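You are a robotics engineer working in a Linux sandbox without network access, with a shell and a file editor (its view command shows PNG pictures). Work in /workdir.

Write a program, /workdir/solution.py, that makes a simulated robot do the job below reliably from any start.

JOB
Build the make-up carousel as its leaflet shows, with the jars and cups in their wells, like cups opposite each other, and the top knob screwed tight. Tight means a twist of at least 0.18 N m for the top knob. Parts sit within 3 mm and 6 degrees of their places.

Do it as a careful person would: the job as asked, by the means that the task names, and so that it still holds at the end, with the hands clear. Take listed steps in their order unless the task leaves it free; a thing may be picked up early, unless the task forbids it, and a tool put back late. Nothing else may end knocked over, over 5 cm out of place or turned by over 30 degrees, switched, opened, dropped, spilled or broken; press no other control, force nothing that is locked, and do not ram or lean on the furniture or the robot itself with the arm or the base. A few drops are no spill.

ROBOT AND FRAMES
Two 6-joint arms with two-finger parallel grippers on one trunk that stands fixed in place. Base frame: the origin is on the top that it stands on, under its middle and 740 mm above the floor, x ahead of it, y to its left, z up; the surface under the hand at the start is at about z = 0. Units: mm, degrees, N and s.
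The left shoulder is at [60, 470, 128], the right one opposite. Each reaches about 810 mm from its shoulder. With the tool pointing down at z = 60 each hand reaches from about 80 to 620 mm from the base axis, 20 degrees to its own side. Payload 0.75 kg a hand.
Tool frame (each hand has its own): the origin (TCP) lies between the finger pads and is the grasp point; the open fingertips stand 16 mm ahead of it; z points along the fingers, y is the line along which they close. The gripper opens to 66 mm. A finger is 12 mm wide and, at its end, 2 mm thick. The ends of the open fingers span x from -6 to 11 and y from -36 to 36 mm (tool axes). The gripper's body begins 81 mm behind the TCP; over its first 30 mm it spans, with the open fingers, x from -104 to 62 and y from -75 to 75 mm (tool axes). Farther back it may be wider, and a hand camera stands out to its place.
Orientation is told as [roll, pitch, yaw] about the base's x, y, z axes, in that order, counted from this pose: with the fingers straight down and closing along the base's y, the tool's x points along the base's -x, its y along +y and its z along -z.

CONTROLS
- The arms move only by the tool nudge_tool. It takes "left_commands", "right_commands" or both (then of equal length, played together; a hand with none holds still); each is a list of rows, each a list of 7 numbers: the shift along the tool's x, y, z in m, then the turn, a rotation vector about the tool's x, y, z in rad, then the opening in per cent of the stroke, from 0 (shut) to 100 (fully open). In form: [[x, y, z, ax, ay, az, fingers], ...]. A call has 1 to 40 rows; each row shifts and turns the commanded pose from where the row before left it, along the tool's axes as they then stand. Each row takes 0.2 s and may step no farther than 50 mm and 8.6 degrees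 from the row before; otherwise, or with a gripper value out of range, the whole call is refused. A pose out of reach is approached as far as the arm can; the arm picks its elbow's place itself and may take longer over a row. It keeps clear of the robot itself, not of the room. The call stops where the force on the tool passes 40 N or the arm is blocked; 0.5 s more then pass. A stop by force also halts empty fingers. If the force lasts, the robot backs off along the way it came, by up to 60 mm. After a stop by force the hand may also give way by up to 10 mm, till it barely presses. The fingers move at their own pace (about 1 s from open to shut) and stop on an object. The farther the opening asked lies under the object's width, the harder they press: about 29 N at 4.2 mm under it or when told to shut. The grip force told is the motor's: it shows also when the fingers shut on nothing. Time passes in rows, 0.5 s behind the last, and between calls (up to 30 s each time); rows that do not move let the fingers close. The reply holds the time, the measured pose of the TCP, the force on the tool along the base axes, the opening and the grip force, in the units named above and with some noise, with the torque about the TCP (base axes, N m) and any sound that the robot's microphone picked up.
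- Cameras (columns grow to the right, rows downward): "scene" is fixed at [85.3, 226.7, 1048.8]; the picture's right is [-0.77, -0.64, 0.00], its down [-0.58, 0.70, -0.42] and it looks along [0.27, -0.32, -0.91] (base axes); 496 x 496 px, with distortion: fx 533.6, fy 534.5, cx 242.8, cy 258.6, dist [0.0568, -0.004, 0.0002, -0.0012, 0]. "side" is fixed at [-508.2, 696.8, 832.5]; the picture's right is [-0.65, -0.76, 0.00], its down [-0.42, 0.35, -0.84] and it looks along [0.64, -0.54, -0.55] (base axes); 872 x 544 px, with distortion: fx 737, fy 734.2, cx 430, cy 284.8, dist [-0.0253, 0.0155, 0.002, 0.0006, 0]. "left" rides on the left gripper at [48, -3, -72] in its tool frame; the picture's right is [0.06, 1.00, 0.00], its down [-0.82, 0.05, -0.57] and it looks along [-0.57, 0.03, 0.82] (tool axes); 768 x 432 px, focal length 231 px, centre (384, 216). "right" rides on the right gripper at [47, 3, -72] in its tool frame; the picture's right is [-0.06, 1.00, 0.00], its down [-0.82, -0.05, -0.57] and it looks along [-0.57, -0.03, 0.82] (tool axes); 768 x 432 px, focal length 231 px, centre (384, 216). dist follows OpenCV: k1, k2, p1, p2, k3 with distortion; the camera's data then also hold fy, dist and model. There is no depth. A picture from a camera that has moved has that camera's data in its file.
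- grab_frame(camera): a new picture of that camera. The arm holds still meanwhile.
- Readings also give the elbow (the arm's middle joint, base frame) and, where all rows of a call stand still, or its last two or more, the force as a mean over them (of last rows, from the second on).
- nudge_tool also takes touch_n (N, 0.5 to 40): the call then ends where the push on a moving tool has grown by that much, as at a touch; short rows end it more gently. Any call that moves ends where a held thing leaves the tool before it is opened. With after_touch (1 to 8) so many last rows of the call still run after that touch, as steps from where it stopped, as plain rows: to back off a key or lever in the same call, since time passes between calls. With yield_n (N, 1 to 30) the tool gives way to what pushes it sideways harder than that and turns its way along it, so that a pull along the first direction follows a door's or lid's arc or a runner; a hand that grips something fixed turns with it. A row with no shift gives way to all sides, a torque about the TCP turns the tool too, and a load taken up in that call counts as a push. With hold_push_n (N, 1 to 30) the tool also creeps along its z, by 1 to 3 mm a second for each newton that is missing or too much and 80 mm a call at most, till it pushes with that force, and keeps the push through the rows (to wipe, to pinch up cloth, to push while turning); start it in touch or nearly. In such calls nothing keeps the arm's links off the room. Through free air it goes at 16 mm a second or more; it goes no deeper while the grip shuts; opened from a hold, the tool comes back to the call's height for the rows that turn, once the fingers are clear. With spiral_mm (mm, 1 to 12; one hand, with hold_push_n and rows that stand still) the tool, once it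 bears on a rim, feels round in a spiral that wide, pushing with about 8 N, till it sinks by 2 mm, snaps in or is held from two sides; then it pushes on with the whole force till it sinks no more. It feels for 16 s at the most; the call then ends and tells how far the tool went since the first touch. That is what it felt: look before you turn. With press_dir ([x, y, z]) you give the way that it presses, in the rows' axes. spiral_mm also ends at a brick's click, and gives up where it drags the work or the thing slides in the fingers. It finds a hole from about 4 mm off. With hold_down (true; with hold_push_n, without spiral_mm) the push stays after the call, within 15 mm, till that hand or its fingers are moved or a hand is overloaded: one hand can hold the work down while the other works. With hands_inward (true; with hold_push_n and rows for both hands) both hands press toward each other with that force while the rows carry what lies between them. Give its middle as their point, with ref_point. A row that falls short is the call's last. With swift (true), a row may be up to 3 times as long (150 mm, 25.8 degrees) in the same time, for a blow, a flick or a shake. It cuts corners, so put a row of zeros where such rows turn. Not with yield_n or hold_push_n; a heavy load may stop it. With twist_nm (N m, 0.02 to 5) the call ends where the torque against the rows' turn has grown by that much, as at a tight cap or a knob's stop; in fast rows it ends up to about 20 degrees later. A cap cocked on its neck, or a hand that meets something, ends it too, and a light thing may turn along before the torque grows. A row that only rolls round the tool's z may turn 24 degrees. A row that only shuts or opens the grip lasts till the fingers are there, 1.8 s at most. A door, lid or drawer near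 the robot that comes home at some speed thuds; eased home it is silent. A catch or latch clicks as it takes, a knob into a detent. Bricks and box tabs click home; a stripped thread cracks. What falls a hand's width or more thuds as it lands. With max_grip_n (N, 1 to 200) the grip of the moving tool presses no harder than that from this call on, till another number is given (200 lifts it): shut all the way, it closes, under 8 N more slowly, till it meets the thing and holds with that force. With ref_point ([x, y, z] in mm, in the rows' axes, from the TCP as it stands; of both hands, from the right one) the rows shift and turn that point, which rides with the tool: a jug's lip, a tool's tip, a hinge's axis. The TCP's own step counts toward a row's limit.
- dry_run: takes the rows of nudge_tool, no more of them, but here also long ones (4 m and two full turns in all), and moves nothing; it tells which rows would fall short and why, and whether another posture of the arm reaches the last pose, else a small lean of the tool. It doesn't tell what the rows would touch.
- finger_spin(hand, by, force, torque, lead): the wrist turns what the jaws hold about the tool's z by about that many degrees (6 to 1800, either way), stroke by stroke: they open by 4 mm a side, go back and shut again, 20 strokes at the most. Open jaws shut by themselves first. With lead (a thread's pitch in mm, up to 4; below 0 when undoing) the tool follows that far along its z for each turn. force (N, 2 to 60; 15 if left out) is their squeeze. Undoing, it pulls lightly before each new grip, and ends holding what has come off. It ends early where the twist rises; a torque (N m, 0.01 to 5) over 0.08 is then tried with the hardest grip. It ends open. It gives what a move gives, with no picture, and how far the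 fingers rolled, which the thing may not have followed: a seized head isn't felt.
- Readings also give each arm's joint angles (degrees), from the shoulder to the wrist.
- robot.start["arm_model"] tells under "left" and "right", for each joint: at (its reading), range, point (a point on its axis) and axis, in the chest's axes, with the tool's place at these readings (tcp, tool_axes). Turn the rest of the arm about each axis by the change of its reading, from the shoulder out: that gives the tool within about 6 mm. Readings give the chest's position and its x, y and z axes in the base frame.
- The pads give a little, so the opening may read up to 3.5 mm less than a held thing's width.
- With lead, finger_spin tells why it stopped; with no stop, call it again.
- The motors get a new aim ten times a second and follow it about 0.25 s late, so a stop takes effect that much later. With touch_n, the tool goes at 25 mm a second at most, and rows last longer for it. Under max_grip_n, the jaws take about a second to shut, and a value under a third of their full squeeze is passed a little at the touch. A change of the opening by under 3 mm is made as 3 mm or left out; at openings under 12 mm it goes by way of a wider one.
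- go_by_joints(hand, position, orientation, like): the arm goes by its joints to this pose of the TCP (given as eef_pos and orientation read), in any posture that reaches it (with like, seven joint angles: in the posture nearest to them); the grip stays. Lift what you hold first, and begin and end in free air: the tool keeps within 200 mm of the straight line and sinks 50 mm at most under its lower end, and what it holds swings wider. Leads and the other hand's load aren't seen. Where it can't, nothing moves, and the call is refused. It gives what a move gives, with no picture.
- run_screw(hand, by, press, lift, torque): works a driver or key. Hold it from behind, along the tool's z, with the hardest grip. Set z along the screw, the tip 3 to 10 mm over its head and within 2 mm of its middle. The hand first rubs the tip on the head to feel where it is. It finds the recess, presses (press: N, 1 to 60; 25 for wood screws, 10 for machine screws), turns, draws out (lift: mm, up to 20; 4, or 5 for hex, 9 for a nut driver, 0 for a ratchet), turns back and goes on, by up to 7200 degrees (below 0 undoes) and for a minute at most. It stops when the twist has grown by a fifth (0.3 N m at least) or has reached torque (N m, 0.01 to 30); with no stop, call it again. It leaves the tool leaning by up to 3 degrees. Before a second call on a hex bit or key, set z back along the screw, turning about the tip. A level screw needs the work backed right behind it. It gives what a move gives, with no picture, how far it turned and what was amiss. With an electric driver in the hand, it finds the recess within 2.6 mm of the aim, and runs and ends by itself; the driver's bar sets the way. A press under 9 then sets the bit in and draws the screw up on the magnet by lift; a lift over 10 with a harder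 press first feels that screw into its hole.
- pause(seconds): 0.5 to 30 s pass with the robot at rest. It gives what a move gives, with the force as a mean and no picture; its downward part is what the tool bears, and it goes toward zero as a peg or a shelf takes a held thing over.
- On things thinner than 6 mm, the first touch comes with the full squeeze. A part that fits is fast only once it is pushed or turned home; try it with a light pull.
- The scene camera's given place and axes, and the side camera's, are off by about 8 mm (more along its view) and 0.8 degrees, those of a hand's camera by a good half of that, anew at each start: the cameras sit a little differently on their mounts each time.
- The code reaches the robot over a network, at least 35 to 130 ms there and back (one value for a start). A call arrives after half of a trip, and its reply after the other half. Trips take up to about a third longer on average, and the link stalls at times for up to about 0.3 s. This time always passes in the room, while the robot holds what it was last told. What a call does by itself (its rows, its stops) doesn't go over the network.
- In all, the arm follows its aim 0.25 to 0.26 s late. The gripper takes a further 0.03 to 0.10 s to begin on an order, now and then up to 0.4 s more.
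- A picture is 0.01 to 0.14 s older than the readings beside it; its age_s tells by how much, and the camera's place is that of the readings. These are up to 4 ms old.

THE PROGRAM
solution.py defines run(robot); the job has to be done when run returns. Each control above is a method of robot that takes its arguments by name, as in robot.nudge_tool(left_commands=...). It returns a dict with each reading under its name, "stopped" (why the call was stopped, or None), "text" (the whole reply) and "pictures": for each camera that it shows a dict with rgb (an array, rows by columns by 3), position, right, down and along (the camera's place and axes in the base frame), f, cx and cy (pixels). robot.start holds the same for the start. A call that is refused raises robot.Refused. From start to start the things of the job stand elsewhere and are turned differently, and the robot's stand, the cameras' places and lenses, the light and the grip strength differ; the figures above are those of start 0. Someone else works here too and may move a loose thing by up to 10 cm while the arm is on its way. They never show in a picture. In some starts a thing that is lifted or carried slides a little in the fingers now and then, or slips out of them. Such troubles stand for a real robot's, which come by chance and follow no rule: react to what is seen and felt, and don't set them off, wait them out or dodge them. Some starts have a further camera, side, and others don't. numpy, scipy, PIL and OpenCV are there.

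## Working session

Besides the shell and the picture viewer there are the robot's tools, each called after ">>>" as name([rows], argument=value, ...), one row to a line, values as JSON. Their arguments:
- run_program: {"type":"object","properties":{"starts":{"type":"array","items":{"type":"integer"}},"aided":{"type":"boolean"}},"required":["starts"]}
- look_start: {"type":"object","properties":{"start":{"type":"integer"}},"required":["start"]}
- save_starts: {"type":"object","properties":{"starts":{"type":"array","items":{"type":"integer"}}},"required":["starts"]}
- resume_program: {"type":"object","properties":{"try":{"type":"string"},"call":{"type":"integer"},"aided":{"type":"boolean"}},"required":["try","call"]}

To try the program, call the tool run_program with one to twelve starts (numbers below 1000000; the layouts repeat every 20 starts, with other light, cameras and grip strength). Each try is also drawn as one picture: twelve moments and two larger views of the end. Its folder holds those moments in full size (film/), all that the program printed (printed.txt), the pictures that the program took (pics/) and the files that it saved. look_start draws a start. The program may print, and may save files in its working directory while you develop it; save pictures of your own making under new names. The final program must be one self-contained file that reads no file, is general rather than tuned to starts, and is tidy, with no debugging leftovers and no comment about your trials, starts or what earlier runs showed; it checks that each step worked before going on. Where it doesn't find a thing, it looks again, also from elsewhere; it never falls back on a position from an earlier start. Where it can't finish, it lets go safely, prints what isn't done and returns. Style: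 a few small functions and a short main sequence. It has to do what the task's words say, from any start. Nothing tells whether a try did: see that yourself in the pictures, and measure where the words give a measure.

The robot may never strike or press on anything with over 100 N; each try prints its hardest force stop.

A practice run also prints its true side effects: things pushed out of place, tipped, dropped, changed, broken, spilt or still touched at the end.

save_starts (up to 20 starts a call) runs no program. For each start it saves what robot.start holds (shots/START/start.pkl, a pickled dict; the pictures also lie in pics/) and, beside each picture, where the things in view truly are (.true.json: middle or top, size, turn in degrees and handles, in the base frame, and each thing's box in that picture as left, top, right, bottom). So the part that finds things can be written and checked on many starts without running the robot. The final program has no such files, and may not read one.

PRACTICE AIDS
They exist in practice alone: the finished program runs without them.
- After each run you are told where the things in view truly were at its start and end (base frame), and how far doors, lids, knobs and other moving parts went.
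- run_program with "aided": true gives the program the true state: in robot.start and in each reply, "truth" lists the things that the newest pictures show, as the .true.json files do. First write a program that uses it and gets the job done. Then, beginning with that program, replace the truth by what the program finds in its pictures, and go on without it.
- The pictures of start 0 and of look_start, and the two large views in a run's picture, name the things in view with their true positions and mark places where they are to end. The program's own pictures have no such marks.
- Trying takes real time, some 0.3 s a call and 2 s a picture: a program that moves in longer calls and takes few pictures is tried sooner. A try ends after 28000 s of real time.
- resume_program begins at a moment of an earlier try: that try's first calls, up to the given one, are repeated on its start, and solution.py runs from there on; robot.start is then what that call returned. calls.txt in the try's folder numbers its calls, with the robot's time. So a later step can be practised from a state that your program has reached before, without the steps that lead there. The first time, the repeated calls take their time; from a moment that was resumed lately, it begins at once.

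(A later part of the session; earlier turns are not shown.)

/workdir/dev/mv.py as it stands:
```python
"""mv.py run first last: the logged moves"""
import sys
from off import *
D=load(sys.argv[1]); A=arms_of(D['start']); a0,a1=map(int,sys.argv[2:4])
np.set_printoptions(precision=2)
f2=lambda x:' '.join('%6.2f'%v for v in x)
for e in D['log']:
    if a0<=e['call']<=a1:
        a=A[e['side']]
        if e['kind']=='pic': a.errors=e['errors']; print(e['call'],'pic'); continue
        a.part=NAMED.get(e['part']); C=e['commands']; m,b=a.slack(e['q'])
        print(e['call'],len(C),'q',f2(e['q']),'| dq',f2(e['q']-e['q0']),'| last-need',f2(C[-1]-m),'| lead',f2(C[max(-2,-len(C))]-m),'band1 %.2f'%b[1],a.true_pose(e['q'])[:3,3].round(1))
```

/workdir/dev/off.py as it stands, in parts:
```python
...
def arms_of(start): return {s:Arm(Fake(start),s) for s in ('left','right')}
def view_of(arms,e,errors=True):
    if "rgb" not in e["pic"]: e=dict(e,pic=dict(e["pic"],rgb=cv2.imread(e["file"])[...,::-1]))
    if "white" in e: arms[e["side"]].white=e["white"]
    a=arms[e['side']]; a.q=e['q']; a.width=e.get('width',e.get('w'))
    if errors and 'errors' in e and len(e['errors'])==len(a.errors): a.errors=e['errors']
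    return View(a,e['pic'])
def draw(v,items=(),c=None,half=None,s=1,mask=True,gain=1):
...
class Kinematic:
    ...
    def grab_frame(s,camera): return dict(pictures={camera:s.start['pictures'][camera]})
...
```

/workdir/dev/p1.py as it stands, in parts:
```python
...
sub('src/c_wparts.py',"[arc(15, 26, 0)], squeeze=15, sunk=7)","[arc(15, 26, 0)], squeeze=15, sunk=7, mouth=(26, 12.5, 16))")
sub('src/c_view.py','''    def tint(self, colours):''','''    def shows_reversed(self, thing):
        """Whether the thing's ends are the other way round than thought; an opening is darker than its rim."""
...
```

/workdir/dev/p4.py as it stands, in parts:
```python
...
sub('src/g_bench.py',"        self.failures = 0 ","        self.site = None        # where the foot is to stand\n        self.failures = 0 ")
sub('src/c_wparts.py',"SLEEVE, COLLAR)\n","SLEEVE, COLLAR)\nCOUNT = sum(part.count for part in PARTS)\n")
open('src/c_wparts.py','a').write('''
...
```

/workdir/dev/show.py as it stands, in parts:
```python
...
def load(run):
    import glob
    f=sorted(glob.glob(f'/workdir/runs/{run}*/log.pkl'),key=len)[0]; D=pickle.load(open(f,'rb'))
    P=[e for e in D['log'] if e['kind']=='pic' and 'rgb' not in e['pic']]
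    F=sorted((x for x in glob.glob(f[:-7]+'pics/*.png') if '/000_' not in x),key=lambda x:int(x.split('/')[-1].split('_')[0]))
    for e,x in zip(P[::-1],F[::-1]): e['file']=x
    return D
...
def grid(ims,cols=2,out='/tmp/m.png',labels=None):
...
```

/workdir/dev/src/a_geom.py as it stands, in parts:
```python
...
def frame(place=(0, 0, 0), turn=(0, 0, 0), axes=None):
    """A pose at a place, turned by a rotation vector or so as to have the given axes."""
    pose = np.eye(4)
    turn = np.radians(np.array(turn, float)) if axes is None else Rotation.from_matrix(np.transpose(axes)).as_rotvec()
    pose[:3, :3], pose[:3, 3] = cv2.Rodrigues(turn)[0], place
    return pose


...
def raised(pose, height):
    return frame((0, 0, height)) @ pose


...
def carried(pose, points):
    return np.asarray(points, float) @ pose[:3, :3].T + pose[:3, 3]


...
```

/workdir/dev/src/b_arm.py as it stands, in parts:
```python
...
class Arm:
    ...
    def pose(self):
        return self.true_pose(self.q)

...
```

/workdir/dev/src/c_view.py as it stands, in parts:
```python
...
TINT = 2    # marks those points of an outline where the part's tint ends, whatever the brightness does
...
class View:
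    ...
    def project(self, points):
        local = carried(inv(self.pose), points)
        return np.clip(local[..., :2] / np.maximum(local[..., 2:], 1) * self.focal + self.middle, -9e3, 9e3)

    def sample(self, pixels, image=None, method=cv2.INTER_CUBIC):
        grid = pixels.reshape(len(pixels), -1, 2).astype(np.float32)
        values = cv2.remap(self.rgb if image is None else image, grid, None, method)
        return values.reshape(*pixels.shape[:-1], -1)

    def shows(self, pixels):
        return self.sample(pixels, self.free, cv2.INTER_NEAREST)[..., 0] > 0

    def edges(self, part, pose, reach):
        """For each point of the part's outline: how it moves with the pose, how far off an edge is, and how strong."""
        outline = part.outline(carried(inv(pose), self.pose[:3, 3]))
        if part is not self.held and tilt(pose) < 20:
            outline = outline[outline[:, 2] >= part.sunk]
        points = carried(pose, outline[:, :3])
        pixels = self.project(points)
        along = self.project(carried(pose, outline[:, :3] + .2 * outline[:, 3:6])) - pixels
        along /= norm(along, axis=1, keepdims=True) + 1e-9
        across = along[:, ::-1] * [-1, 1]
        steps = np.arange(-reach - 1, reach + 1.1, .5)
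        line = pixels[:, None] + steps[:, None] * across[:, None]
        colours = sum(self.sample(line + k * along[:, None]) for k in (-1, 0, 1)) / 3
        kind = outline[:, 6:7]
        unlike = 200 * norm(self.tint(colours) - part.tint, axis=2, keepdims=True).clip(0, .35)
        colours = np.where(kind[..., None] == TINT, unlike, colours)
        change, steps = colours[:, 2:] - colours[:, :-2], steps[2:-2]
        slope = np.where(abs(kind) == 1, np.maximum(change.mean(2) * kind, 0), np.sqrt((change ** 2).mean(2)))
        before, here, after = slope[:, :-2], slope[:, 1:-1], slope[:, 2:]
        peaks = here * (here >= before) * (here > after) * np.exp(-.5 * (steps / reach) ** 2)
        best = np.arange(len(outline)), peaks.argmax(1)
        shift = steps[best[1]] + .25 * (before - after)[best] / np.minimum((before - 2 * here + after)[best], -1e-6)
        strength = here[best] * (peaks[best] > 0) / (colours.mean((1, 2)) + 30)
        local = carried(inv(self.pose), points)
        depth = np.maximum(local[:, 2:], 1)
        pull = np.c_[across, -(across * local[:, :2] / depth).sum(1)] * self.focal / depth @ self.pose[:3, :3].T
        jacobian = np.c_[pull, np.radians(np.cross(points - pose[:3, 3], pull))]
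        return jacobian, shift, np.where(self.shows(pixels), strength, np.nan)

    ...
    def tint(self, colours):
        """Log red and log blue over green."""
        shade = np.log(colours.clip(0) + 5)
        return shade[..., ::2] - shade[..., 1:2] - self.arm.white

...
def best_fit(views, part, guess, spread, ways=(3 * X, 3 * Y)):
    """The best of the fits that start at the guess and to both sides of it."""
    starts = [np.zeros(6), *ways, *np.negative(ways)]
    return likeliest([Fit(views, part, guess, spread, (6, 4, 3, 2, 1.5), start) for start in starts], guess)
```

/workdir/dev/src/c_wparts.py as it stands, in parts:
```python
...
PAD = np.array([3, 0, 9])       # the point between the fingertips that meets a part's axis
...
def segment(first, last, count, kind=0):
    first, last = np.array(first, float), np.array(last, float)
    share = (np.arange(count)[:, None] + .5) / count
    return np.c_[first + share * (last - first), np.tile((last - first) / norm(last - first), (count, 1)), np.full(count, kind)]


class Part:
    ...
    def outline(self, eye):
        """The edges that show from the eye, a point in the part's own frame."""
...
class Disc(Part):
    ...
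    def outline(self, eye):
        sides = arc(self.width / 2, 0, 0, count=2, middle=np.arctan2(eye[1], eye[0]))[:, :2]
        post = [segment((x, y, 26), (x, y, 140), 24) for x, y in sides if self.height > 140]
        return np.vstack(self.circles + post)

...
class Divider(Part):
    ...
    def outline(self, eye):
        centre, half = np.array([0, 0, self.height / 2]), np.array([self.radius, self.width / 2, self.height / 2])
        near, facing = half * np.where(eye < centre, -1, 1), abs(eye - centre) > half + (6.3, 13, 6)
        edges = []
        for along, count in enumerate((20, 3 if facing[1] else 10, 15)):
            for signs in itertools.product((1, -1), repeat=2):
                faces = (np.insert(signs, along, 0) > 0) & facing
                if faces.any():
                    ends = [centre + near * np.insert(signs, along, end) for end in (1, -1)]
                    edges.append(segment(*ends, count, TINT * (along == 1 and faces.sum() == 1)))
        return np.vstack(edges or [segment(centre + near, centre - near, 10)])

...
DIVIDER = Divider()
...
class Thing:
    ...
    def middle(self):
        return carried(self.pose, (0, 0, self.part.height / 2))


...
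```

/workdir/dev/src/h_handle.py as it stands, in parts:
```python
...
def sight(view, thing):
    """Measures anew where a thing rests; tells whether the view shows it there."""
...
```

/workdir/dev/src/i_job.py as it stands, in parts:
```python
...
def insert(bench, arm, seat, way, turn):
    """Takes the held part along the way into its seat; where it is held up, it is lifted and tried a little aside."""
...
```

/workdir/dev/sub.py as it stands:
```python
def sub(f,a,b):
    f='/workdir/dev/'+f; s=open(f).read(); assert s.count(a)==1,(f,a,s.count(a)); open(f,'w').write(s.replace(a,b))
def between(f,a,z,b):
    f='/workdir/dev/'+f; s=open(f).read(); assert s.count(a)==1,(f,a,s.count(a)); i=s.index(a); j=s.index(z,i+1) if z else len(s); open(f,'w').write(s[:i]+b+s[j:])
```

```bash
cd /workdir/dev; python - <<'E'
from off import *
ims=[]
for run,c,tier,div in (('032_start108',204,(159,1,55),(194,-42,81)),('032_start104',177,(166,-4,55),(218,-18,83))):
    D=load(run); A=arms_of(D['start']); e=[e for e in D['log'] if e['kind']=='pic' and e['call']==c][0]; f,b=e['fits']
    B=Thing(LARGE,b['pose']).middle(); print(B,'true rel',np.subtract(div,tier),'guess rel',Thing(DIVIDER,f['guess']).middle()-B,'fit rel',Thing(DIVIDER,f['pose']).middle()-B)
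    v=view_of(A,e); ims.append(draw(v,[(DIVIDER.outline(carried(inv(t),v.pose[:3,3])),t) for t in (f['pose'],f['guess'])],Thing(DIVIDER,f['pose']).middle(),(50,200),3,mask=True))
    for e in [x for x in D['log'] if x['kind']=='pic' and c-14<x['call']<c]:
        f=e['fits'][0]; v=view_of(A,e); ims.append(draw(v,[(DIVIDER.outline(carried(inv(t),v.pose[:3,3])),t) for t in (f['pose'],)],Thing(DIVIDER,f['pose']).middle(),(50,200),3,mask=True))
grid(ims,6)
E
```

```text
[161.1   4.9  54.6] true rel [ 35 -43  26] guess rel [ 34.9 -42.5  28.9] fit rel [ 35.  -42.9  24.4]
[162.8  -2.9  54.5] true rel [ 52 -14  28] guess rel [ 51.7 -13.8  28.4] fit rel [ 52.3 -14.3  24.2]
```

View /tmp/m.png

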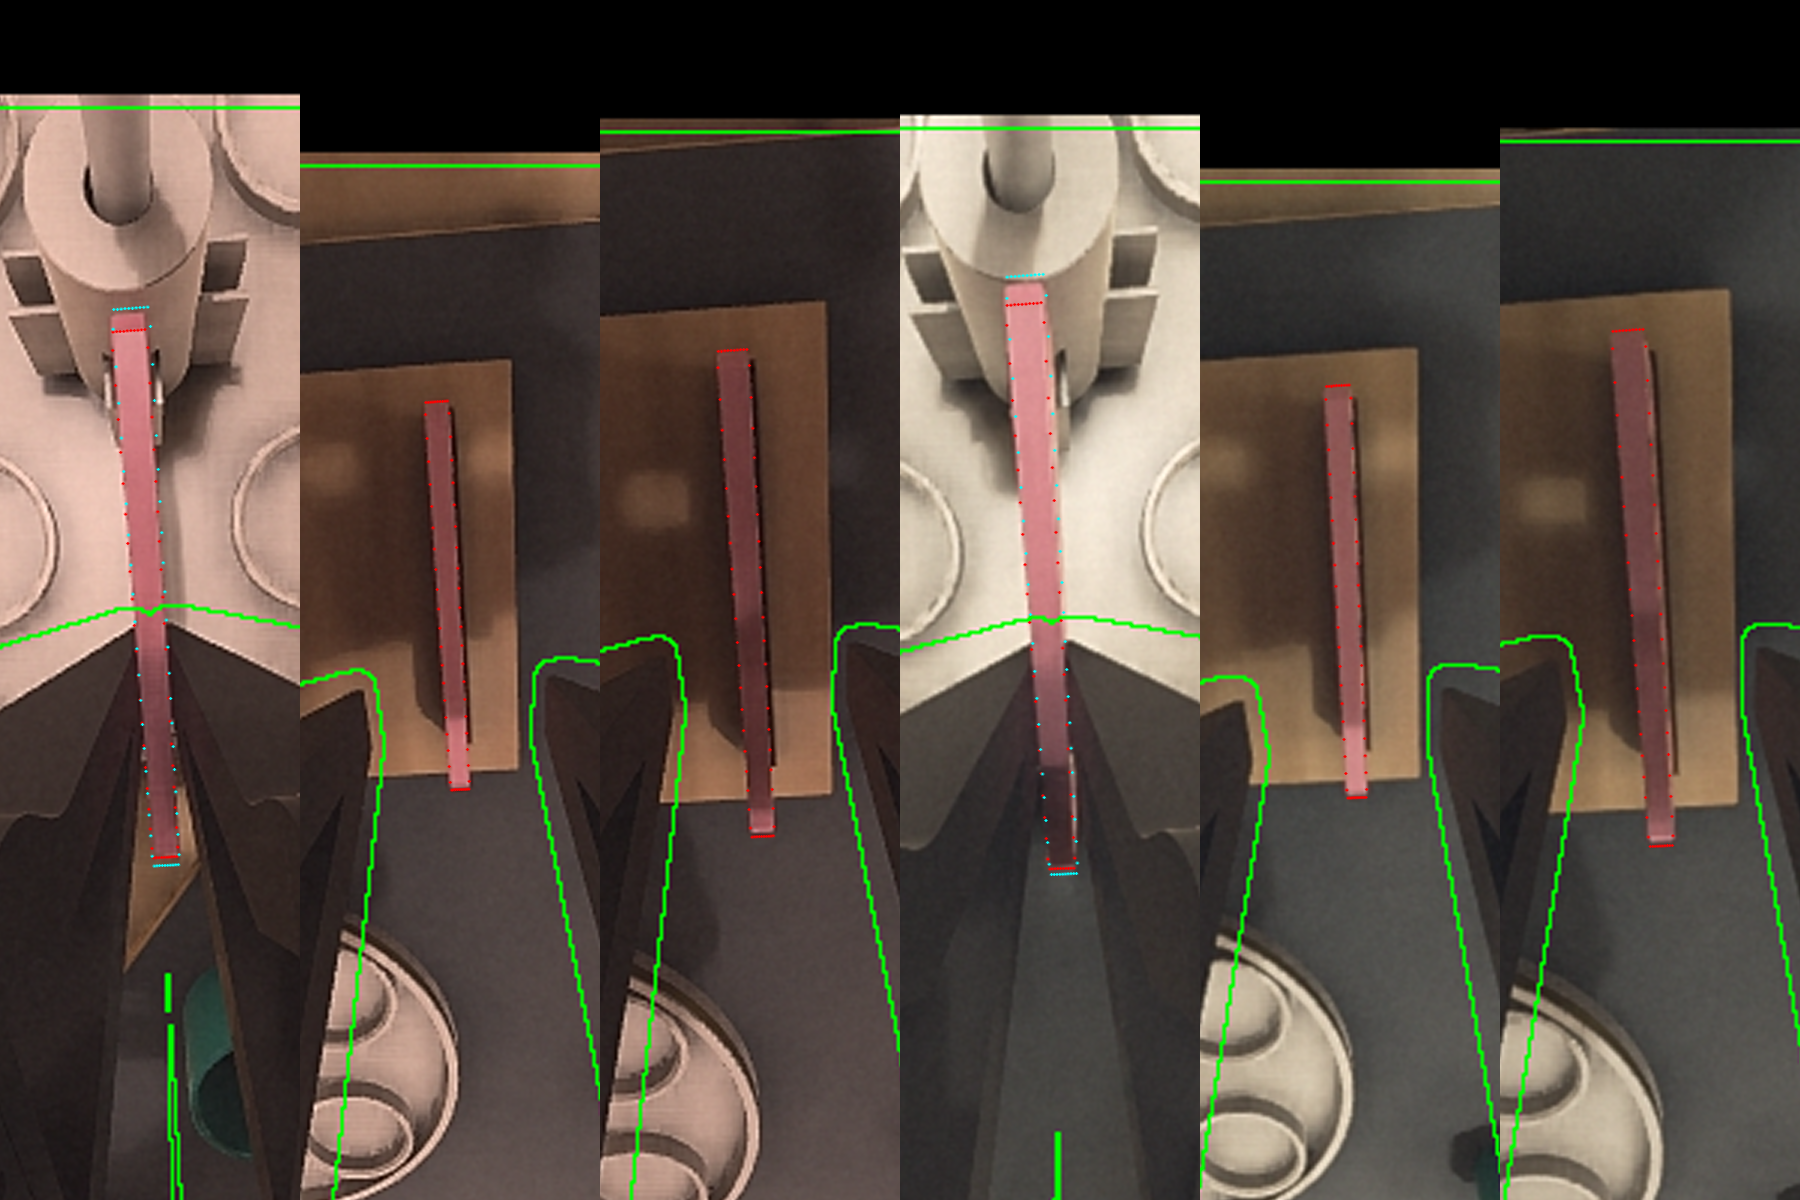

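```bash
cd /workdir/dev; cat > t66.py <<'E'
"""held dividers: where the two ends and the long edges are against the guess"""
import sys,glob,os,pickle,time
from off import *
for run in sys.argv[1:]:
    try: D=load(run)
    except Exception: continue
    A=arms_of(D['start']); P=[e for e in D['log'] if e['kind']=='pic']
    for i,e in enumerate(P):
        for f in e.get('fits',[]):
            if f['what'].startswith('held') and f['part']=='divider' and P[i-1]['tag'].startswith('pick'):
                v=view_of(A,e); v.held=DIVIDER; g=f['guess']; arm=A[e['side']]
                if arm.width>10: continue
                fit=Fit([v],DIVIDER,g,[2,2,.01,3,3,3])
                eye=carried(inv(g),v.pose[:3,3]); o=DIVIDER.outline(eye); ends=o[o[:,6]==TINT]
                ctr=v.project(carried(fit.pose,(0,0,20))); out=[]
                for k in range(0,len(ends),10):
                    p=v.project(carried(g,ends[k+4,:3])); p2=v.project(carried(fit.pose,ends[k+4,:3])); d=v.project(carried(fit.pose,ends[k+4,:3]+[1,0,0]))-p2; sc=norm(d); d/=sc; d*=np.sign(d@(p2-ctr))
                    p=p2+d*(d@(p-p2)); s=np.arange(-30,30,.5); L=p+s[:,None]*d
                    u=norm(v.tint(v.sample(L[None])[0])-DIVIDER.tint,axis=1).clip(0,.35); ch=u[4:]-u[:-4]
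                    out.append('%5.1f(%.2f,%.1f)'%(s[2:-2][ch.argmax()],ch.max(),sc))
                # width
                pts=carried(fit.pose,[(x,y,40) for x in (-20*np.sign(-eye[0]),) for y in (-2,2)]); a,b=v.project(pts); m=(a+b)/2; n=(b-a)/norm(b-a); s=np.arange(-15,15,.25)
                u=norm(v.tint(v.sample((m+s[:,None]*n)[None])[0])-DIVIDER.tint,axis=1); w=(u<.2).sum()*.25/norm(b-a)*4
                print(run,e['call'],'eye',eye,*out,'w %.1f'%w,'old',gap(f['pose'],g)[2].round(1),flush=True)
E
python t66.py $(cd ../runs; ls -d 032*)
```

```text
032_start100 173 eye [-21.4   8.8 121.3]   2.0(0.20,4.1)  -4.0(0.21,2.0) w 5.6 old -3.8
032_start100 211 eye [-19.2   9.1 122.3] -13.0(0.17,4.2)   4.5(0.18,2.0) w 6.5 old -1.0
032_start100 256 eye [-19.8   9.3 120.2]  -1.0(0.24,4.3)  -2.0(0.19,2.0) w 6.4 old -0.4
032_start100 304 eye [-19.8   9.3 122.8]  -1.0(0.23,4.1)  -1.0(0.18,1.9) w 6.7 old -3.0
032_start101 181 eye [-24.6   1.4 116.4]  -2.0(0.20,4.2)  -1.0(0.27,1.9) w 4.0 old -0.3
032_start101 206 eye [-24.3   1.5 116.3]  -2.0(0.26,4.2)  -1.0(0.17,2.0) w 4.1 old -0.2
032_start101 248 eye [-82.5   1.2  86.9]  -8.5(0.20,2.5)   2.0(0.26,0.7) w 0.0 old 1.7
032_start101 290 eye [-83.1   1.4  87.1] -15.5(0.22,2.6)  17.0(0.13,0.8) w 1.7 old -0.9
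032_start102 174 eye [-19.9   6.1 122.4]  -0.5(0.20,4.1)  -3.5(0.18,2.0) w 5.6 old -0.8
032_start102 199 eye [-68.8   5.8 106.4]  -6.0(0.12,2.4)  -0.5(0.16,1.1) w 3.8 old 0.2
032_start102 247 eye [-20.5   6.2 122.7]   0.5(0.20,4.1)  -3.0(0.21,2.0) w 4.7 old -0.3
032_start102 289 eye [ 19.9  -5.6 123.1]   0.5(0.25,4.1)  -2.5(0.17,2.0) w 4.6 old -0.2
032_start103 173 eye [-19.2   5.3 113.6]   0.5(0.25,4.7)  -4.0(0.16,2.1) w 4.8 old -0.4
032_start103 203 eye [-64.6   5.6  99.2] -12.5(0.15,2.7)   9.5(0.17,1.1) w 4.2 old 2.3
032_start103 254 eye [-18.8   5.5 113.6]  -0.5(0.26,4.7)  -3.5(0.17,2.1) w 4.8 old -0.0
032_start103 300 eye [ 19.1  -5.2 113. ]  -5.5(0.18,4.8)  -6.0(0.16,2.1) w 4.2 old -7.5
032_start104 177 eye [-20.7   3.4 123.4]  -2.0(0.23,4.0)  -2.5(0.20,1.9) w 4.4 old -4.1
032_start104 201 eye [-71.5   3.9 106.9]   1.5(0.19,2.4)  -2.0(0.24,1.0) w 3.8 old -0.6
032_start104 252 eye [-21.4   3.6 122.5]  -1.5(0.16,4.0)  -2.5(0.22,1.9) w 4.1 old 0.1
032_start104 303 eye [ 22.4  -3.3 123.5]  -1.0(0.23,3.9)  -4.5(0.22,1.9) w 4.6 old -7.2
032_start105 178 eye [-27.6   2.9 122.4]  -1.5(0.19,3.7)  -2.0(0.20,1.8) w 4.0 old -0.3
032_start105 223 eye [-27.3   2.8 123.2]   0.5(0.16,3.7)  -6.5(0.18,1.9) w 3.5 old -0.9
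032_start105 261 eye [-26.7   2.9 122.4] -19.5(0.22,3.8)   7.0(0.18,1.9) w 3.9 old -4.3
032_start105 309 eye [-28.3   3.  122.1] -17.5(0.21,3.7)   5.5(0.19,1.8) w 3.7 old -4.1
032_start106 174 eye [-14.7   5.1 115.8]  -8.0(0.22,4.8)   1.0(0.28,2.1) w 4.8 old -4.1
032_start106 198 eye [-62.5   5.1 102.8] -11.5(0.17,2.8)   8.5(0.23,1.1) w 5.0 old 1.7
032_start106 244 eye [-14.2   4.9 115.2]  -9.0(0.16,4.9)   1.0(0.30,2.1) w 4.5 old -4.0
032_start106 282 eye [ 15.8  -4.9 116. ]   1.5(0.20,4.9)  -3.0(0.27,2.2) w 5.2 old -2.8
032_start107 174 eye [-21.9   6.  116.5]  -1.0(0.18,4.4)  -2.5(0.18,2.0) w 4.8 old -3.4
032_start107 205 eye [-70.    5.6 101. ]  -3.5(0.20,2.5)   0.0(0.19,1.1) w 4.0 old 0.5
032_start107 248 eye [-21.9   5.7 116.2]  -1.0(0.19,4.4)  -3.0(0.19,2.0) w 4.9 old -3.3
032_start107 293 eye [-20.9   5.6 117.7]  -3.0(0.19,4.4)  -1.0(0.18,2.0) w 5.0 old -0.3
032_start108 204 eye [-25.4   1.4 126.2]  -1.0(0.17,3.7)  -3.0(0.21,1.8) w 4.2 old -4.5
032_start108 250 eye [-25.5   1.6 127.7]   0.0(0.17,3.6)   0.0(0.29,1.8) w 4.2 old -0.1
032_start108 294 eye [-25.2   1.6 127.7]   1.0(0.22,3.6)  -2.5(0.20,1.8) w 4.5 old -0.2
032_start108 337 eye [ 24.1  -1.7 127.6]  -1.0(0.18,3.7)  -2.0(0.20,1.8) w 4.2 old -0.6
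032_start109 202 eye [-21.    3.4 120.3]  -2.0(0.27,4.2)  -4.5(0.17,2.0) w 3.9 old -3.5
032_start109 236 eye [-21.2   3.  120.8] -12.5(0.14,4.1)   2.5(0.15,1.9) w 4.1 old -0.4
032_start109 275 eye [-21.4   3.3 121.6] -14.0(0.17,4.0)   5.0(0.28,1.9) w 4.1 old 0.0
032_start109 320 eye [ 21.3  -3.4 120.6]   0.5(0.16,4.2)  -2.0(0.21,2.0) w 4.2 old 0.0
032_start110 458 eye [-17.9   3.6 120.6]  -1.5(0.27,4.3)  -1.5(0.24,2.0) w 4.9 old -0.2
032_start110 485 eye [-17.5   3.7 120. ]  -1.5(0.26,4.3)  -2.0(0.23,2.0) w 4.3 old -7.1
032_start110 522 eye [-17.7   3.5 120.8]   2.0(0.28,4.2)  -5.5(0.23,2.1) w 4.2 old -6.8
032_start110 570 eye [ 17.9  -3.6 119.9]  -0.5(0.17,4.3)  -4.5(0.20,2.1) w 4.2 old -6.7
032_start111 170 eye [-17.5   2.9 110.2] -11.0(0.12,5.3)  -0.5(0.23,2.1) w 4.2 old -0.6
032_start111 196 eye [-61.5   3.   95.7]  -6.0(0.16,2.9)  -0.5(0.18,1.1) w 4.5 old -1.3
032_start111 243 eye [-17.3   3.4 112.5]  -4.5(0.17,5.0)  -2.5(0.26,2.1) w 4.1 old -1.0
032_start111 287 eye [ 17.2  -2.8 110. ] -14.0(0.12,5.4)   1.5(0.20,2.1) w 4.2 old -1.1
```

```bash
cd /workdir/dev; cat > t67.py <<'E'
import sys
from off import *
ims=[]
for run,c in eval(sys.argv[1]):
    D=load(run); A=arms_of(D['start']); e=[e for e in D['log'] if e['kind']=='pic' and e['call']==c][0]; f=e['fits'][0]
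    v=view_of(A,e); ims.append(draw(v,[(DIVIDER.outline(carried(inv(t),v.pose[:3,3])),t) for t in (f['pose'],f['guess'])],Thing(DIVIDER,f['pose']).middle(),(30,170),3,mask=False,gain=1.3))
    for e in [x for x in D['log'] if x['kind']=='pic' and x['call']<c][-1:]:
        f=e['fits'][0]; v=view_of(A,e); ims.append(draw(v,[(DIVIDER.outline(carried(inv(t),v.pose[:3,3])),t) for t in (f['pose'],)],Thing(DIVIDER,f['pose']).middle(),(30,170),3,mask=False,gain=1.3))
grid(ims,10)
E
python t67.py "[('032_start105',261),('032_start109',275),('032_start100',211),('032_start101',290),('032_start103',203)]"; grep -B8 -E '#(261|309) ' ../runs/032_start105/printed.txt | grep -v '!!' | cut -c1-120 | head -24
```

```text
   base #247 [0.5 -0.4 0.6 0.0 0.1 1.2] 0.82 0.88
 pick divider right [444.9 -436.3 11.0] tilt 0.00 lean 10.00 yaw 89.42 t 522.30
   sight #251 [0.9 -1.0 0.0 0.1 0.0 -0.1] 0.98 1.00
   settle 1 [0.9 -0.2 -0.2]
   sight #254 [0.4 -5.2 -0.0 -0.0 0.0 -0.0] 0.95 1.00
   move [0.4 1.1 -0.1] [-0.2 -0.5 -0.4]
   grip 2.90 33.30
 insert [201.8 1.5 28.0] yaw -0.62
   held 2.9 #261 [1.9 0.1 -4.3 -0.3 3.3 -0.3] 1.00 0.43
   base #261 [-0.7 0.3 0.1 0.1 -0.0 0.2] 0.82 0.60
--
   base #292 [-1.2 -0.5 -0.5 0.2 0.2 -0.3] 0.84 0.74
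 pick divider right [489.7 -436.9 11.0] tilt 0.00 lean 10.00 yaw 89.62 t 615.70
   sight #299 [1.0 -0.7 -0.0 -0.1 0.0 -0.5] 0.75 1.00
   settle 1 [0.7 -0.1 0.0]
   sight #302 [0.3 -5.1 -0.0 -0.0 0.0 0.2] 0.90 1.00
   move [2.0 -0.4 -0.4] [3.7 1.2 -1.1]
   grip 2.90 33.10
 insert [201.1 -0.7 28.0] yaw -0.20
   held 2.9 #309 [1.7 0.1 -4.1 -0.3 3.0 -0.1] 1.00 0.43
   base #309 [-0.5 1.8 0.2 0.1 0.1 0.3] 0.79 0.57
--
   base #951 [0.4 -2.6 0.2 0.0 0.0 -0.5] 0.92 0.36
   sight #951 [-0.4 2.3 -0.2 -0.0 0.1 0.0] 0.83 1.00
```

View /tmp/m.png

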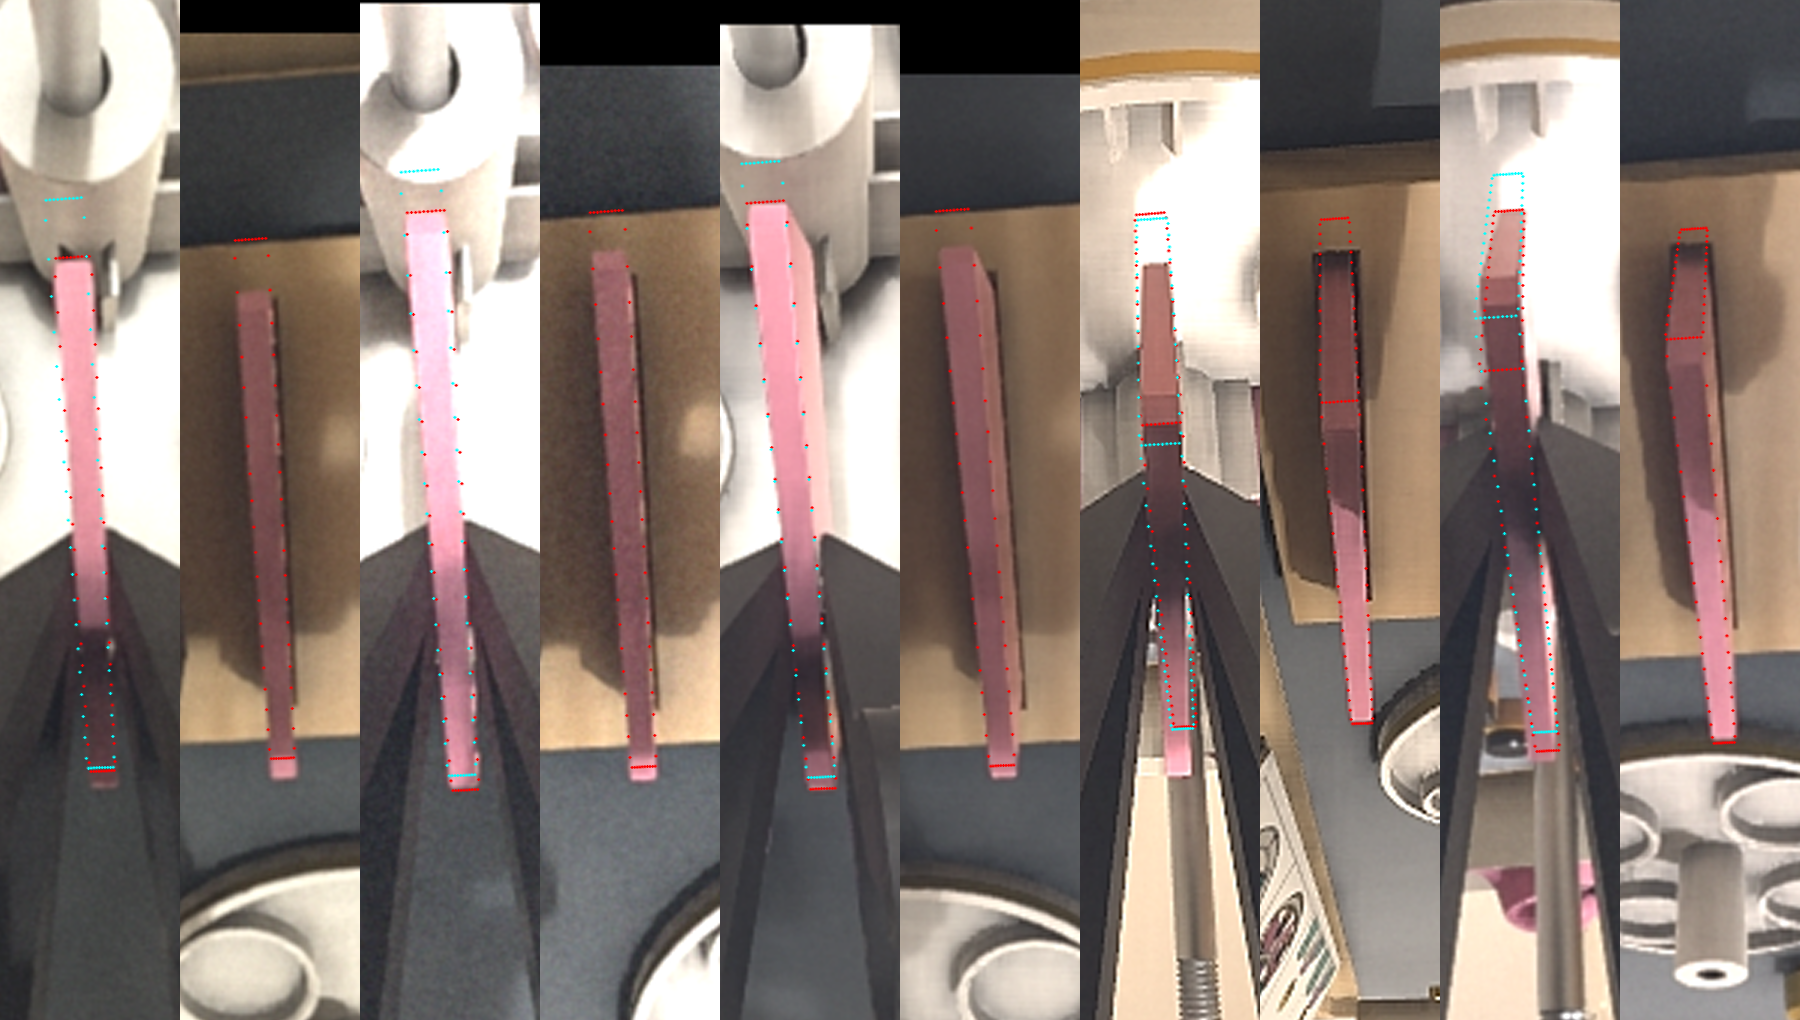

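```bash
cd /workdir/dev; cp -r src src_bak6; python - <<'E'
from sub import *
sub('src/c_view.py','''        kind = outline[:, 6:7]
        unlike = 200 * norm(self.tint(colours) - part.tint, axis=2, keepdims=True).clip(0, .35)
        colours = np.where(kind[..., None] == TINT, unlike, colours)
''','''        kind, tinted = outline[:, 6:7], outline[:, 6] == TINT
        outward = np.sign(((pixels - self.project(Thing(part, pose).middle())) * across).sum(1, keepdims=True))
        colours[tinted] = 60 * norm(self.tint(colours[tinted]) - part.tint, axis=2, keepdims=True).clip(.13, .3)
        kind = np.where(tinted[:, None], outward, kind)
''')
sub('src/c_view.py','''np.where(self.shows(pixels), strength, np.nan)''','''np.where(self.shows(pixels) | tinted & (part is self.held), strength, np.nan)''')
sub('src/c_wparts.py','''                    ends = [centre + near * np.insert(signs, along, end) for end in (1, -1)]
                    edges.append(segment(*ends, count, TINT * (along == 1 and faces.sum() == 1)))
''','''                    tip = along == 1 and faces.sum() == 1       # the corners are bevelled
                    ends = [centre + near * np.insert(signs, along, end) * (1, 1, 1 - .05 * tip) for end in (1, -1)]
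                    edges.append(segment(*ends, count, TINT * tip))
''')
E
cat > t68.py <<'E'
"""dividers: pick sightings and in-hand fit, redone"""
import sys,glob,os,pickle,time,off
from off import *
off.__dict__['say']=lambda *a:None
for run in sys.argv[1:]:
    try: D=load(run)
    except Exception: continue
    A=arms_of(D['start']); P=[e for e in D['log'] if e['kind']=='pic']
    for i,e in enumerate(P):
        for f in e.get('fits',[]):
            if f['what'].startswith('held') and f['part']=='divider' and P[i-1]['tag'].startswith('pick') and P[i-2]['fits']:
                th=Thing(DIVIDER,P[i-2]['fits'][0]['guess']); out=[]
                for x in P[i-2:i]:
                    g=th.pose; ok=sight(view_of(A,x),th); out.append('%.2f %s'%(FITS[0].support,gap(inv(g)@th.pose,np.eye(4))[[0,1]]))
                v=view_of(A,e); part=v.held=DIVIDER; g=f['guess']@inv(P[i-1]['fits'][0]['pose'])@th.pose; arm=A[e['side']]
                if arm.width>10: continue
                pad=arm.pose@frame(PAD)
                loc=lambda T: gap(inv(pad)@T@inv(g)@pad,np.eye(4))
                F={(s,p):best_fit([v],part,raised(pad@frame(turn=(0,p,0))@inv(pad)@g,-s),[2,2,2,3,3,3],[np.r_[3*arm.pose[:3,0],0,0,0]]) for s in (0,4,8,12) for p in (0,-8,8,-16,16)}
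                new=max(F.values(),key=lambda f:f.support-.03*(norm(loc(f.pose)[:3])+.25*norm(loc(f.pose)[3:])))
                print(run[1:3],run[9:],e['call'],*out,'vs old %.1f'%gap(inv(P[i-1]['fits'][0]['pose'])@th.pose,np.eye(4))[0],'eye %d'%carried(inv(g),v.pose[:3,3])[0],'held %.2f'%new.support,loc(new.pose)[[0,2,4]],'plain %.2f'%F[0,0].support,loc(F[0,0].pose)[[0,2,4]],flush=True)
E
python t68.py $(cd ../runs; ls -d 032*)
```

```text
32 100 173 1.00 [ 0.7 -0.6] 0.98 [ 0.2 -0.5] vs old 0.1 eye -20 held 0.95 [ 0.5  1.5 -2.5] plain 0.89 [ 0.5  1.1 -0.3]
32 100 211 0.95 [ 0.7 -0.8] 0.98 [-0.1 -0.1] vs old 3.1 eye -22 held 0.95 [ 0.2  0.  -0.4] plain 0.95 [ 0.2  0.  -0.4]
32 100 256 0.90 [ 0.7 -0.9] 0.97 [-0.2 -0.4] vs old 0.0 eye -19 held 0.92 [-0.2  0.9  0.2] plain 0.92 [-0.2  0.9  0.2]
32 100 304 0.90 [ 0.1 -1.1] 0.98 [ 0.1 -0.3] vs old 0.0 eye -19 held 0.95 [-0.3  0.2  0.2] plain 0.95 [-0.3  0.2  0.2]
32 101 181 0.90 [ 0.5 -1.2] 1.00 [ 0.2 -0.1] vs old 0.3 eye -24 held 0.97 [-0.1  0.3 -0.1] plain 0.97 [-0.1  0.3 -0.1]
32 101 206 0.88 [ 0.5 -1.2] 0.98 [-0.1 -0.2] vs old 0.2 eye -24 held 0.97 [-0.2 -0.1 -0.2] plain 0.97 [-0.2 -0.1 -0.2]
32 101 248 0.99 [-0.5 -0.8] 0.96 [ 1.3 -0.5] vs old 2.9 eye -85 held 0.96 [ 0.1 -0.4 -0.5] plain 0.96 [ 0.1 -0.4 -0.5]
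32 101 290 0.96 [ 1.2 -0.8] 0.97 [ 0.4 -0.3] vs old 2.7 eye -86 held 0.98 [  1.8   0.4 -14.2] plain 0.70 [-2.7 -0.6  1.3]
32 102 174 0.92 [ 1.  -1.3] 0.92 [-0.2 -0.3] vs old 0.2 eye -19 held 0.87 [0.1 1.1 0.1] plain 0.87 [0.1 1.1 0.1]
32 102 199 0.84 [-0.3 -1.1] 0.80 [ 1.3 -0.4] vs old 2.1 eye -71 held 0.95 [ 0.9  1.8 -2.8] plain 0.95 [ 0.9  1.8 -2.8]
32 102 247 0.72 [ 0.3 -1.5] 0.88 [ 0.5 -0.1] vs old 0.0 eye -20 held 0.89 [0.2 1.  0. ] plain 0.89 [0.2 1.  0. ]
32 102 289 0.98 [ 0.5 -0.7] 0.95 [-0.  0.] vs old 0.2 eye 19 held 0.95 [ 0.1 -0.8  7. ] plain 0.90 [-0.1  0.9  0.2]
32 103 173 0.77 [ 0.6 -0.4] 0.97 [-0.4 -0.1] vs old 0.0 eye -18 held 0.92 [0.3 1.5 0.3] plain 0.92 [0.3 1.5 0.3]
32 103 203 0.72 [ 1.5 -0.7] 0.90 [-0.4  0. ] vs old 2.0 eye -66 held 0.96 [  2.1   0.6 -10.8] plain 0.55 [-2.8 -0.7  1.9]
32 103 254 0.70 [ 0.1 -0.2] 0.93 [-0.1 -0.5] vs old 0.0 eye -18 held 1.00 [-0.   0.9  0.2] plain 1.00 [-0.   0.9  0.2]
32 103 300 0.88 [-0.2 -0.4] 0.95 [0.1 0.1] vs old 0.2 eye 18 held 0.95 [-0.5  3.9 -8.9] plain 0.82 [-1.1  3.   1.5]
32 104 177 0.97 [ 0.8 -1.4] 0.73 [-0.1 -0.6] vs old 0.1 eye -20 held 0.84 [-0.2 -0.1  5.4] plain 0.80 [-0.3  0.8  0.9]
32 104 201 0.94 [ 0.5 -0.8] 0.88 [ 1.2 -0.4] vs old -0.6 eye -70 held 0.98 [ 0.8  1.  -2. ] plain 0.98 [ 0.8  1.  -2. ]
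32 104 252 0.63 [1.7 0.1] 0.90 [-0.3 -0.8] vs old -0.0 eye -20 held 0.92 [-0.4  1.   0.7] plain 0.92 [-0.4  1.   0.7]
32 104 303 0.98 [-0.1  1. ] 0.95 [-0.1 -0.2] vs old -0.1 eye 22 held 0.92 [ 0.2 -0.5  7.9] plain 0.82 [-0.2  1.9  0.7]
32 105 178 1.00 [-0.6 -0.9] 0.88 [-0.1 -0.1] vs old -0.1 eye -27 held 1.00 [-0.4  0.2  0.3] plain 1.00 [-0.4  0.2  0.3]
32 105 223 1.00 [-0.7 -0.5] 0.98 [-0.1 -0.4] vs old 0.1 eye -26 held 0.92 [-0.   2.4  0.6] plain 0.92 [-0.   2.4  0.6]
32 105 261 0.95 [-0.8 -0.9] 0.98 [-0.3 -0.5] vs old 5.1 eye -31 held 0.97 [-0.2  0.5  0.5] plain 0.97 [-0.2  0.5  0.5]
32 105 309 0.77 [-0.5 -1. ] 1.00 [-0.3 -0.4] vs old 5.0 eye -33 held 1.00 [0.2 0.9 0.3] plain 1.00 [0.2 0.9 0.3]
32 106 174 0.60 [-0.3 -0.5] 0.93 [ 0.1 -0.3] vs old 1.6 eye -16 held 0.97 [ 0.2  0.4 -0.1] plain 0.97 [ 0.2  0.4 -0.1]
32 106 198 0.62 [-0.4 -0.1] 0.85 [ 1.5 -0.4] vs old 1.9 eye -64 held 0.97 [ 2.1 -0.1 -8.9] plain 0.92 [ 0.8 -1.5 -5.7]
32 106 244 0.63 [ 0.1 -0.4] 0.87 [ 0.1 -0.3] vs old 1.6 eye -16 held 0.95 [ 0.1  0.5 -0.5] plain 0.95 [ 0.1  0.5 -0.5]
32 106 282 0.93 [-0.1 -0.2] 0.97 [-0.2 -0.3] vs old 0.1 eye 15 held 0.97 [ 0.4  0.4 -0.6] plain 0.97 [ 0.4  0.4 -0.6]
32 107 174 0.67 [-0.  -0.2] 0.98 [ 0.  -0.1] vs old 0.2 eye -21 held 0.92 [-0.1  1.   0.2] plain 0.92 [-0.1  1.   0.2]
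32 107 205 0.89 [-0.  -0.3] 0.90 [1.3 0.2] vs old 2.0 eye -72 held 0.95 [ 1.6  0.8 -2.1] plain 0.92 [ 1.7  0.5 -2.2]
32 107 248 0.73 [ 0.5 -0. ] 0.97 [-0.3 -0.3] vs old 0.2 eye -21 held 0.92 [0.  1.  0.3] plain 0.92 [0.  1.  0.3]
32 107 293 0.70 [0.  0.1] 0.98 [ 0.  -0.3] vs old 0.2 eye -20 held 0.95 [-0.3  0.6  0.4] plain 0.95 [-0.3  0.6  0.4]
32 108 204 0.85 [ 0.6 -1.2] 1.00 [ 0.1 -0.3] vs old 0.3 eye -25 held 0.95 [-0.2  1.7 -2.1] plain 0.92 [ 1.7 -0.3 -1.9]
32 108 250 0.83 [ 0.3 -0.9] 1.00 [ 0.1 -0.3] vs old 0.3 eye -25 held 1.00 [ 0.4 -0.3 -0.7] plain 1.00 [ 0.4 -0.3 -0.7]
32 108 294 0.83 [ 0.1 -0.5] 1.00 [ 0.3 -0.9] vs old 0.3 eye -25 held 0.97 [ 0.4  0.7 -0.2] plain 0.97 [ 0.4  0.7 -0.2]
32 108 337 0.93 [ 0.5 -1.2] 0.98 [-0.1  0.5] vs old -0.2 eye 23 held 0.97 [-0.2  1.3 -1.9] plain 0.92 [-0.1 -0.3 -0.5]
32 109 202 0.97 [ 0.  -0.5] 0.75 [ 0.2 -0.1] vs old 0.2 eye -20 held 0.90 [-0.3  2.8 -1.1] plain 0.87 [-0.3  2.3  1.1]
32 109 236 0.83 [ 0.2 -0.9] 0.77 [ 0.1 -0. ] vs old 3.3 eye -24 held 0.89 [0.3 0.1 0.1] plain 0.89 [0.3 0.1 0.1]
32 109 275 0.72 [ 0.1 -0.6] 0.78 [-0.1  0.1] vs old 3.5 eye -25 held 0.94 [ 0.3 -0.1  0.4] plain 0.94 [ 0.3 -0.1  0.4]
32 109 320 0.97 [ 0.4 -1. ] 1.00 [ 0.2 -0.7] vs old 0.2 eye 20 held 0.89 [ 0.1  0.3 -1.7] plain 0.87 [ 0.1 -0.1  0.1]
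32 110 458 0.80 [-1.  -0.1] 0.65 [-0.  -0.2] vs old 0.1 eye -17 held 0.92 [ 0.1  0.6 -1.7] plain 0.89 [-0.   0.3  0.1]
32 110 485 0.87 [0.  0.1] 0.73 [0. 0.] vs old 0.1 eye -17 held 0.95 [ 0.6  1.2 -8.1] plain 0.87 [-0.1  0.9  0.1]
32 110 522 0.92 [-0.2 -0. ] 0.77 [ 0.1 -0.1] vs old 0.1 eye -17 held 0.93 [ 0.7  1.9 -0.4] plain 0.93 [ 0.7  1.9 -0.4]
32 110 570 1.00 [-0.4 -0.1] 0.93 [-0.  -0.2] vs old 0.2 eye 17 held 0.97 [ 0.8  1.7 -8.9] plain 0.79 [0.  1.4 0.2]
32 111 170 0.82 [ 0.9 -1.1] 0.98 [-0.3 -0.1] vs old 2.0 eye -19 held 0.86 [ 0.1 -1.   7.3] plain 0.79 [0.1 0.9 0.6]
32 111 196 0.75 [-0.1 -1.1] 0.70 [ 1.  -0.3] vs old 2.1 eye -63 held 0.89 [-0.1 -0.4  1.1] plain 0.92 [ 1.   1.2 -2.1]
32 111 243 0.57 [ 0.4 -0.6] 0.95 [ 0.2 -1.3] vs old 0.1 eye -16 held 0.82 [-0.8  1.1  1.5] plain 0.82 [-0.8  1.1  1.5]
32 111 287 1.00 [-0.2 -1. ] 0.93 [ 0.1 -0.3] vs old -2.4 eye 19 held 0.87 [0.1 1.  0.4] plain 0.87 [0.1 1.  0.4]
```

```bash
cd /workdir/dev; sed -n 281,291p ../runs/032_start101/calls.txt; python mv.py 032_start101 281 290; cat > ../solution.py <<'E'
def run(robot):
    for c in ('right','scene'):
        r=robot.grab_frame(camera=c)
        print(c,[(t['centre'],t['yaw'],t['tilt']) for t in r['truth'] if t['name']=='divider'])
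E
```

```text
281 598.0 s nudge_tool
282 599.9 s nudge_tool
283 600.0 s grab_frame
284 602.2 s nudge_tool
285 604.2 s nudge_tool
286 606.5 s nudge_tool
287 612.3 s nudge_tool
288 613.2 s go_by_joints
289 616.0 s nudge_tool
290 616.2 s grab_frame
291 618.1 s nudge_tool
281 6 q  -5.43  22.26  91.01  20.45  70.71 -105.77 | dq  -0.01   1.55   1.84   0.41  -3.31  -1.16 | last-need  -0.07   0.03   0.23   0.01  -0.07  -0.13 | lead  -0.10   0.73   0.61   0.16  -0.25  -0.29 band1 0.70 [ 499.5 -445.6   76.4]
282 6 q  -5.43  23.14  91.98  20.66  69.07 -106.73 | dq   0.00   0.89   0.97   0.21  -1.64  -0.97 | last-need  -0.08   0.00   0.18   0.04  -0.08   0.15 | lead  -0.10   0.71   0.56   0.19  -0.26  -0.01 band1 0.70 [ 499.1 -445.6   64.9]
283 pic
284 7 q  -5.63  24.44  92.73  20.94  67.22 -107.69 | dq  -0.20   1.30   0.75   0.27  -1.85  -0.96 | last-need   0.07  -0.05   0.36   0.08  -0.20   0.15 | lead   0.04   0.65   0.74   0.23  -0.38  -0.01 band1 0.71 [ 501.1 -445.9   50.8]
285 7 q  -5.70  24.41  92.74  21.06  67.20 -107.52 | dq  -0.07  -0.03   0.01   0.12  -0.02   0.17 | last-need   0.04   0.19   0.14  -0.08  -0.03  -0.24 | lead   0.04   0.19   0.14  -0.08  -0.03  -0.24 band1 0.71 [ 501.3 -446.2   51.1]
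286 8 q  -5.74  22.73  90.41  20.63  70.94 -105.97 | dq  -0.04  -1.68  -2.32  -0.44   3.75   1.55 | last-need   0.01  -0.17   0.50  -0.09  -0.10  -0.05 | lead   0.01  -0.88   0.12  -0.24   0.08   0.11 band1 0.71 [ 502.9 -446.2   75.3]
287 25 q  88.37  -7.04 106.17 -20.90  52.66  35.02 | dq  94.11 -29.77  15.75 -41.52 -18.29 140.99 | last-need  -0.12   0.33  -0.04   0.10   0.17   0.08 | lead  -0.02   0.84  -0.42  -0.05  -0.01   0.24 band1 0.51 [126.1 -56.7 220.4]
289 11 q  88.10   1.01 121.35 -33.10  31.13  51.24 | dq  -0.25   8.06  15.20 -12.38 -21.46  16.27 | last-need   0.11   0.38   0.09   0.60   0.49  -0.80 | lead   0.01   0.92   0.47   0.45   0.31  -0.64 band1 0.54 [127.8 -55.1 102.4]
290 pic
```

>>> resume_program(try="032_start101", call=286, aided=true)

```text
start 101: the program ran to its end; ended at 607 s after 2 calls; force stops 0; side effects: cz divider3 is still touched; picture: runs/035_start101/film.png
truly, at the start (base frame, mm): carousel foot middle [390.0, -85.0, 91.0], turned -90.0 degrees; bearing ring middle [170.0, 125.0, 5.0], turned -19.0 degrees; spacer sleeve middle [411.0, 324.0, 16.0], turned 30.0 degrees; collar middle [441.0, 259.0, 13.0], turned 137.0 degrees; large tier middle [425.0, 140.0, 39.0], turned -90.0 degrees; small tier middle [428.0, -301.0, 29.0], turned -4.0 degrees; divider middle [365.0, -435.0, 31.0], turned -90.0 degrees; powder jar middle [289.0, 44.0, 23.0], turned 44.0 degrees; tall cup middle [271.0, -126.0, 27.0], turned 163.0 degrees; divider middle [410.0, -435.0, 31.0], turned -90.0 degrees; powder jar middle [280.0, 110.0, 23.0], turned -90.0 degrees; low cup middle [344.0, -193.0, 21.0], turned 121.0 degrees; divider middle [455.0, -435.0, 31.0], turned -90.0 degrees; powder jar middle [280.0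, 175.0, 23.0], turned -90.0 degrees; tall cup middle [251.0, -492.0, 27.0], turned 39.0 degrees; divider middle [500.0, -435.0, 31.0], turned -90.0 degrees
truly, at the end (base frame, mm): carousel foot middle [164.0, 3.0, 83.0], turned 18.0 degrees; bearing ring middle [164.0, 3.0, 19.0], turned -26.0 degrees; spacer sleeve middle [411.0, 324.0, 16.0], turned 30.0 degrees; collar middle [441.0, 259.0, 13.0], turned 136.0 degrees; large tier middle [164.0, 3.0, 55.0], turned 59.0 degrees; small tier middle [428.0, -301.0, 29.0], turned -4.0 degrees; divider middle [190.0, 45.0, 48.0], turned -121.0 degrees; powder jar middle [289.0, 44.0, 23.0], turned 44.0 degrees; tall cup middle [271.0, -126.0, 27.0], turned 163.0 degrees; divider middle [121.0, 29.0, 48.0], turned -31.0 degrees; powder jar middle [280.0, 110.0, 23.0], turned -90.0 degrees; low cup middle [344.0, -193.0, 21.0], turned 121.0 degrees; divider middle [206.0, -22.0, 48.0], turned -31.0 degrees; powder jar middle [280.0, 175.0, 23.0], turned -90.0 degrees; tall cup middle [251.0, -492.0, 27.0], turned 39.0 degrees; divider middle [502.0, -435.0, 55.0], turned -90.0 degrees
right [([190.0, 45.0, 48.0], -121.0, 0), ([121.0, 29.0, 48.0], -31.0, 0), ([206.0, -22.0, 48.0], -31.0, 0), ([502.0, -435.0, 55.0], -90.0, 0)]
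scene [([190.0, 45.0, 48.0], -121.0, 0), ([121.0, 29.0, 48.0], -31.0, 0), ([206.0, -22.0, 48.0], -31.0, 0), ([502.0, -435.0, 55.0], -90.0, 0)]
```

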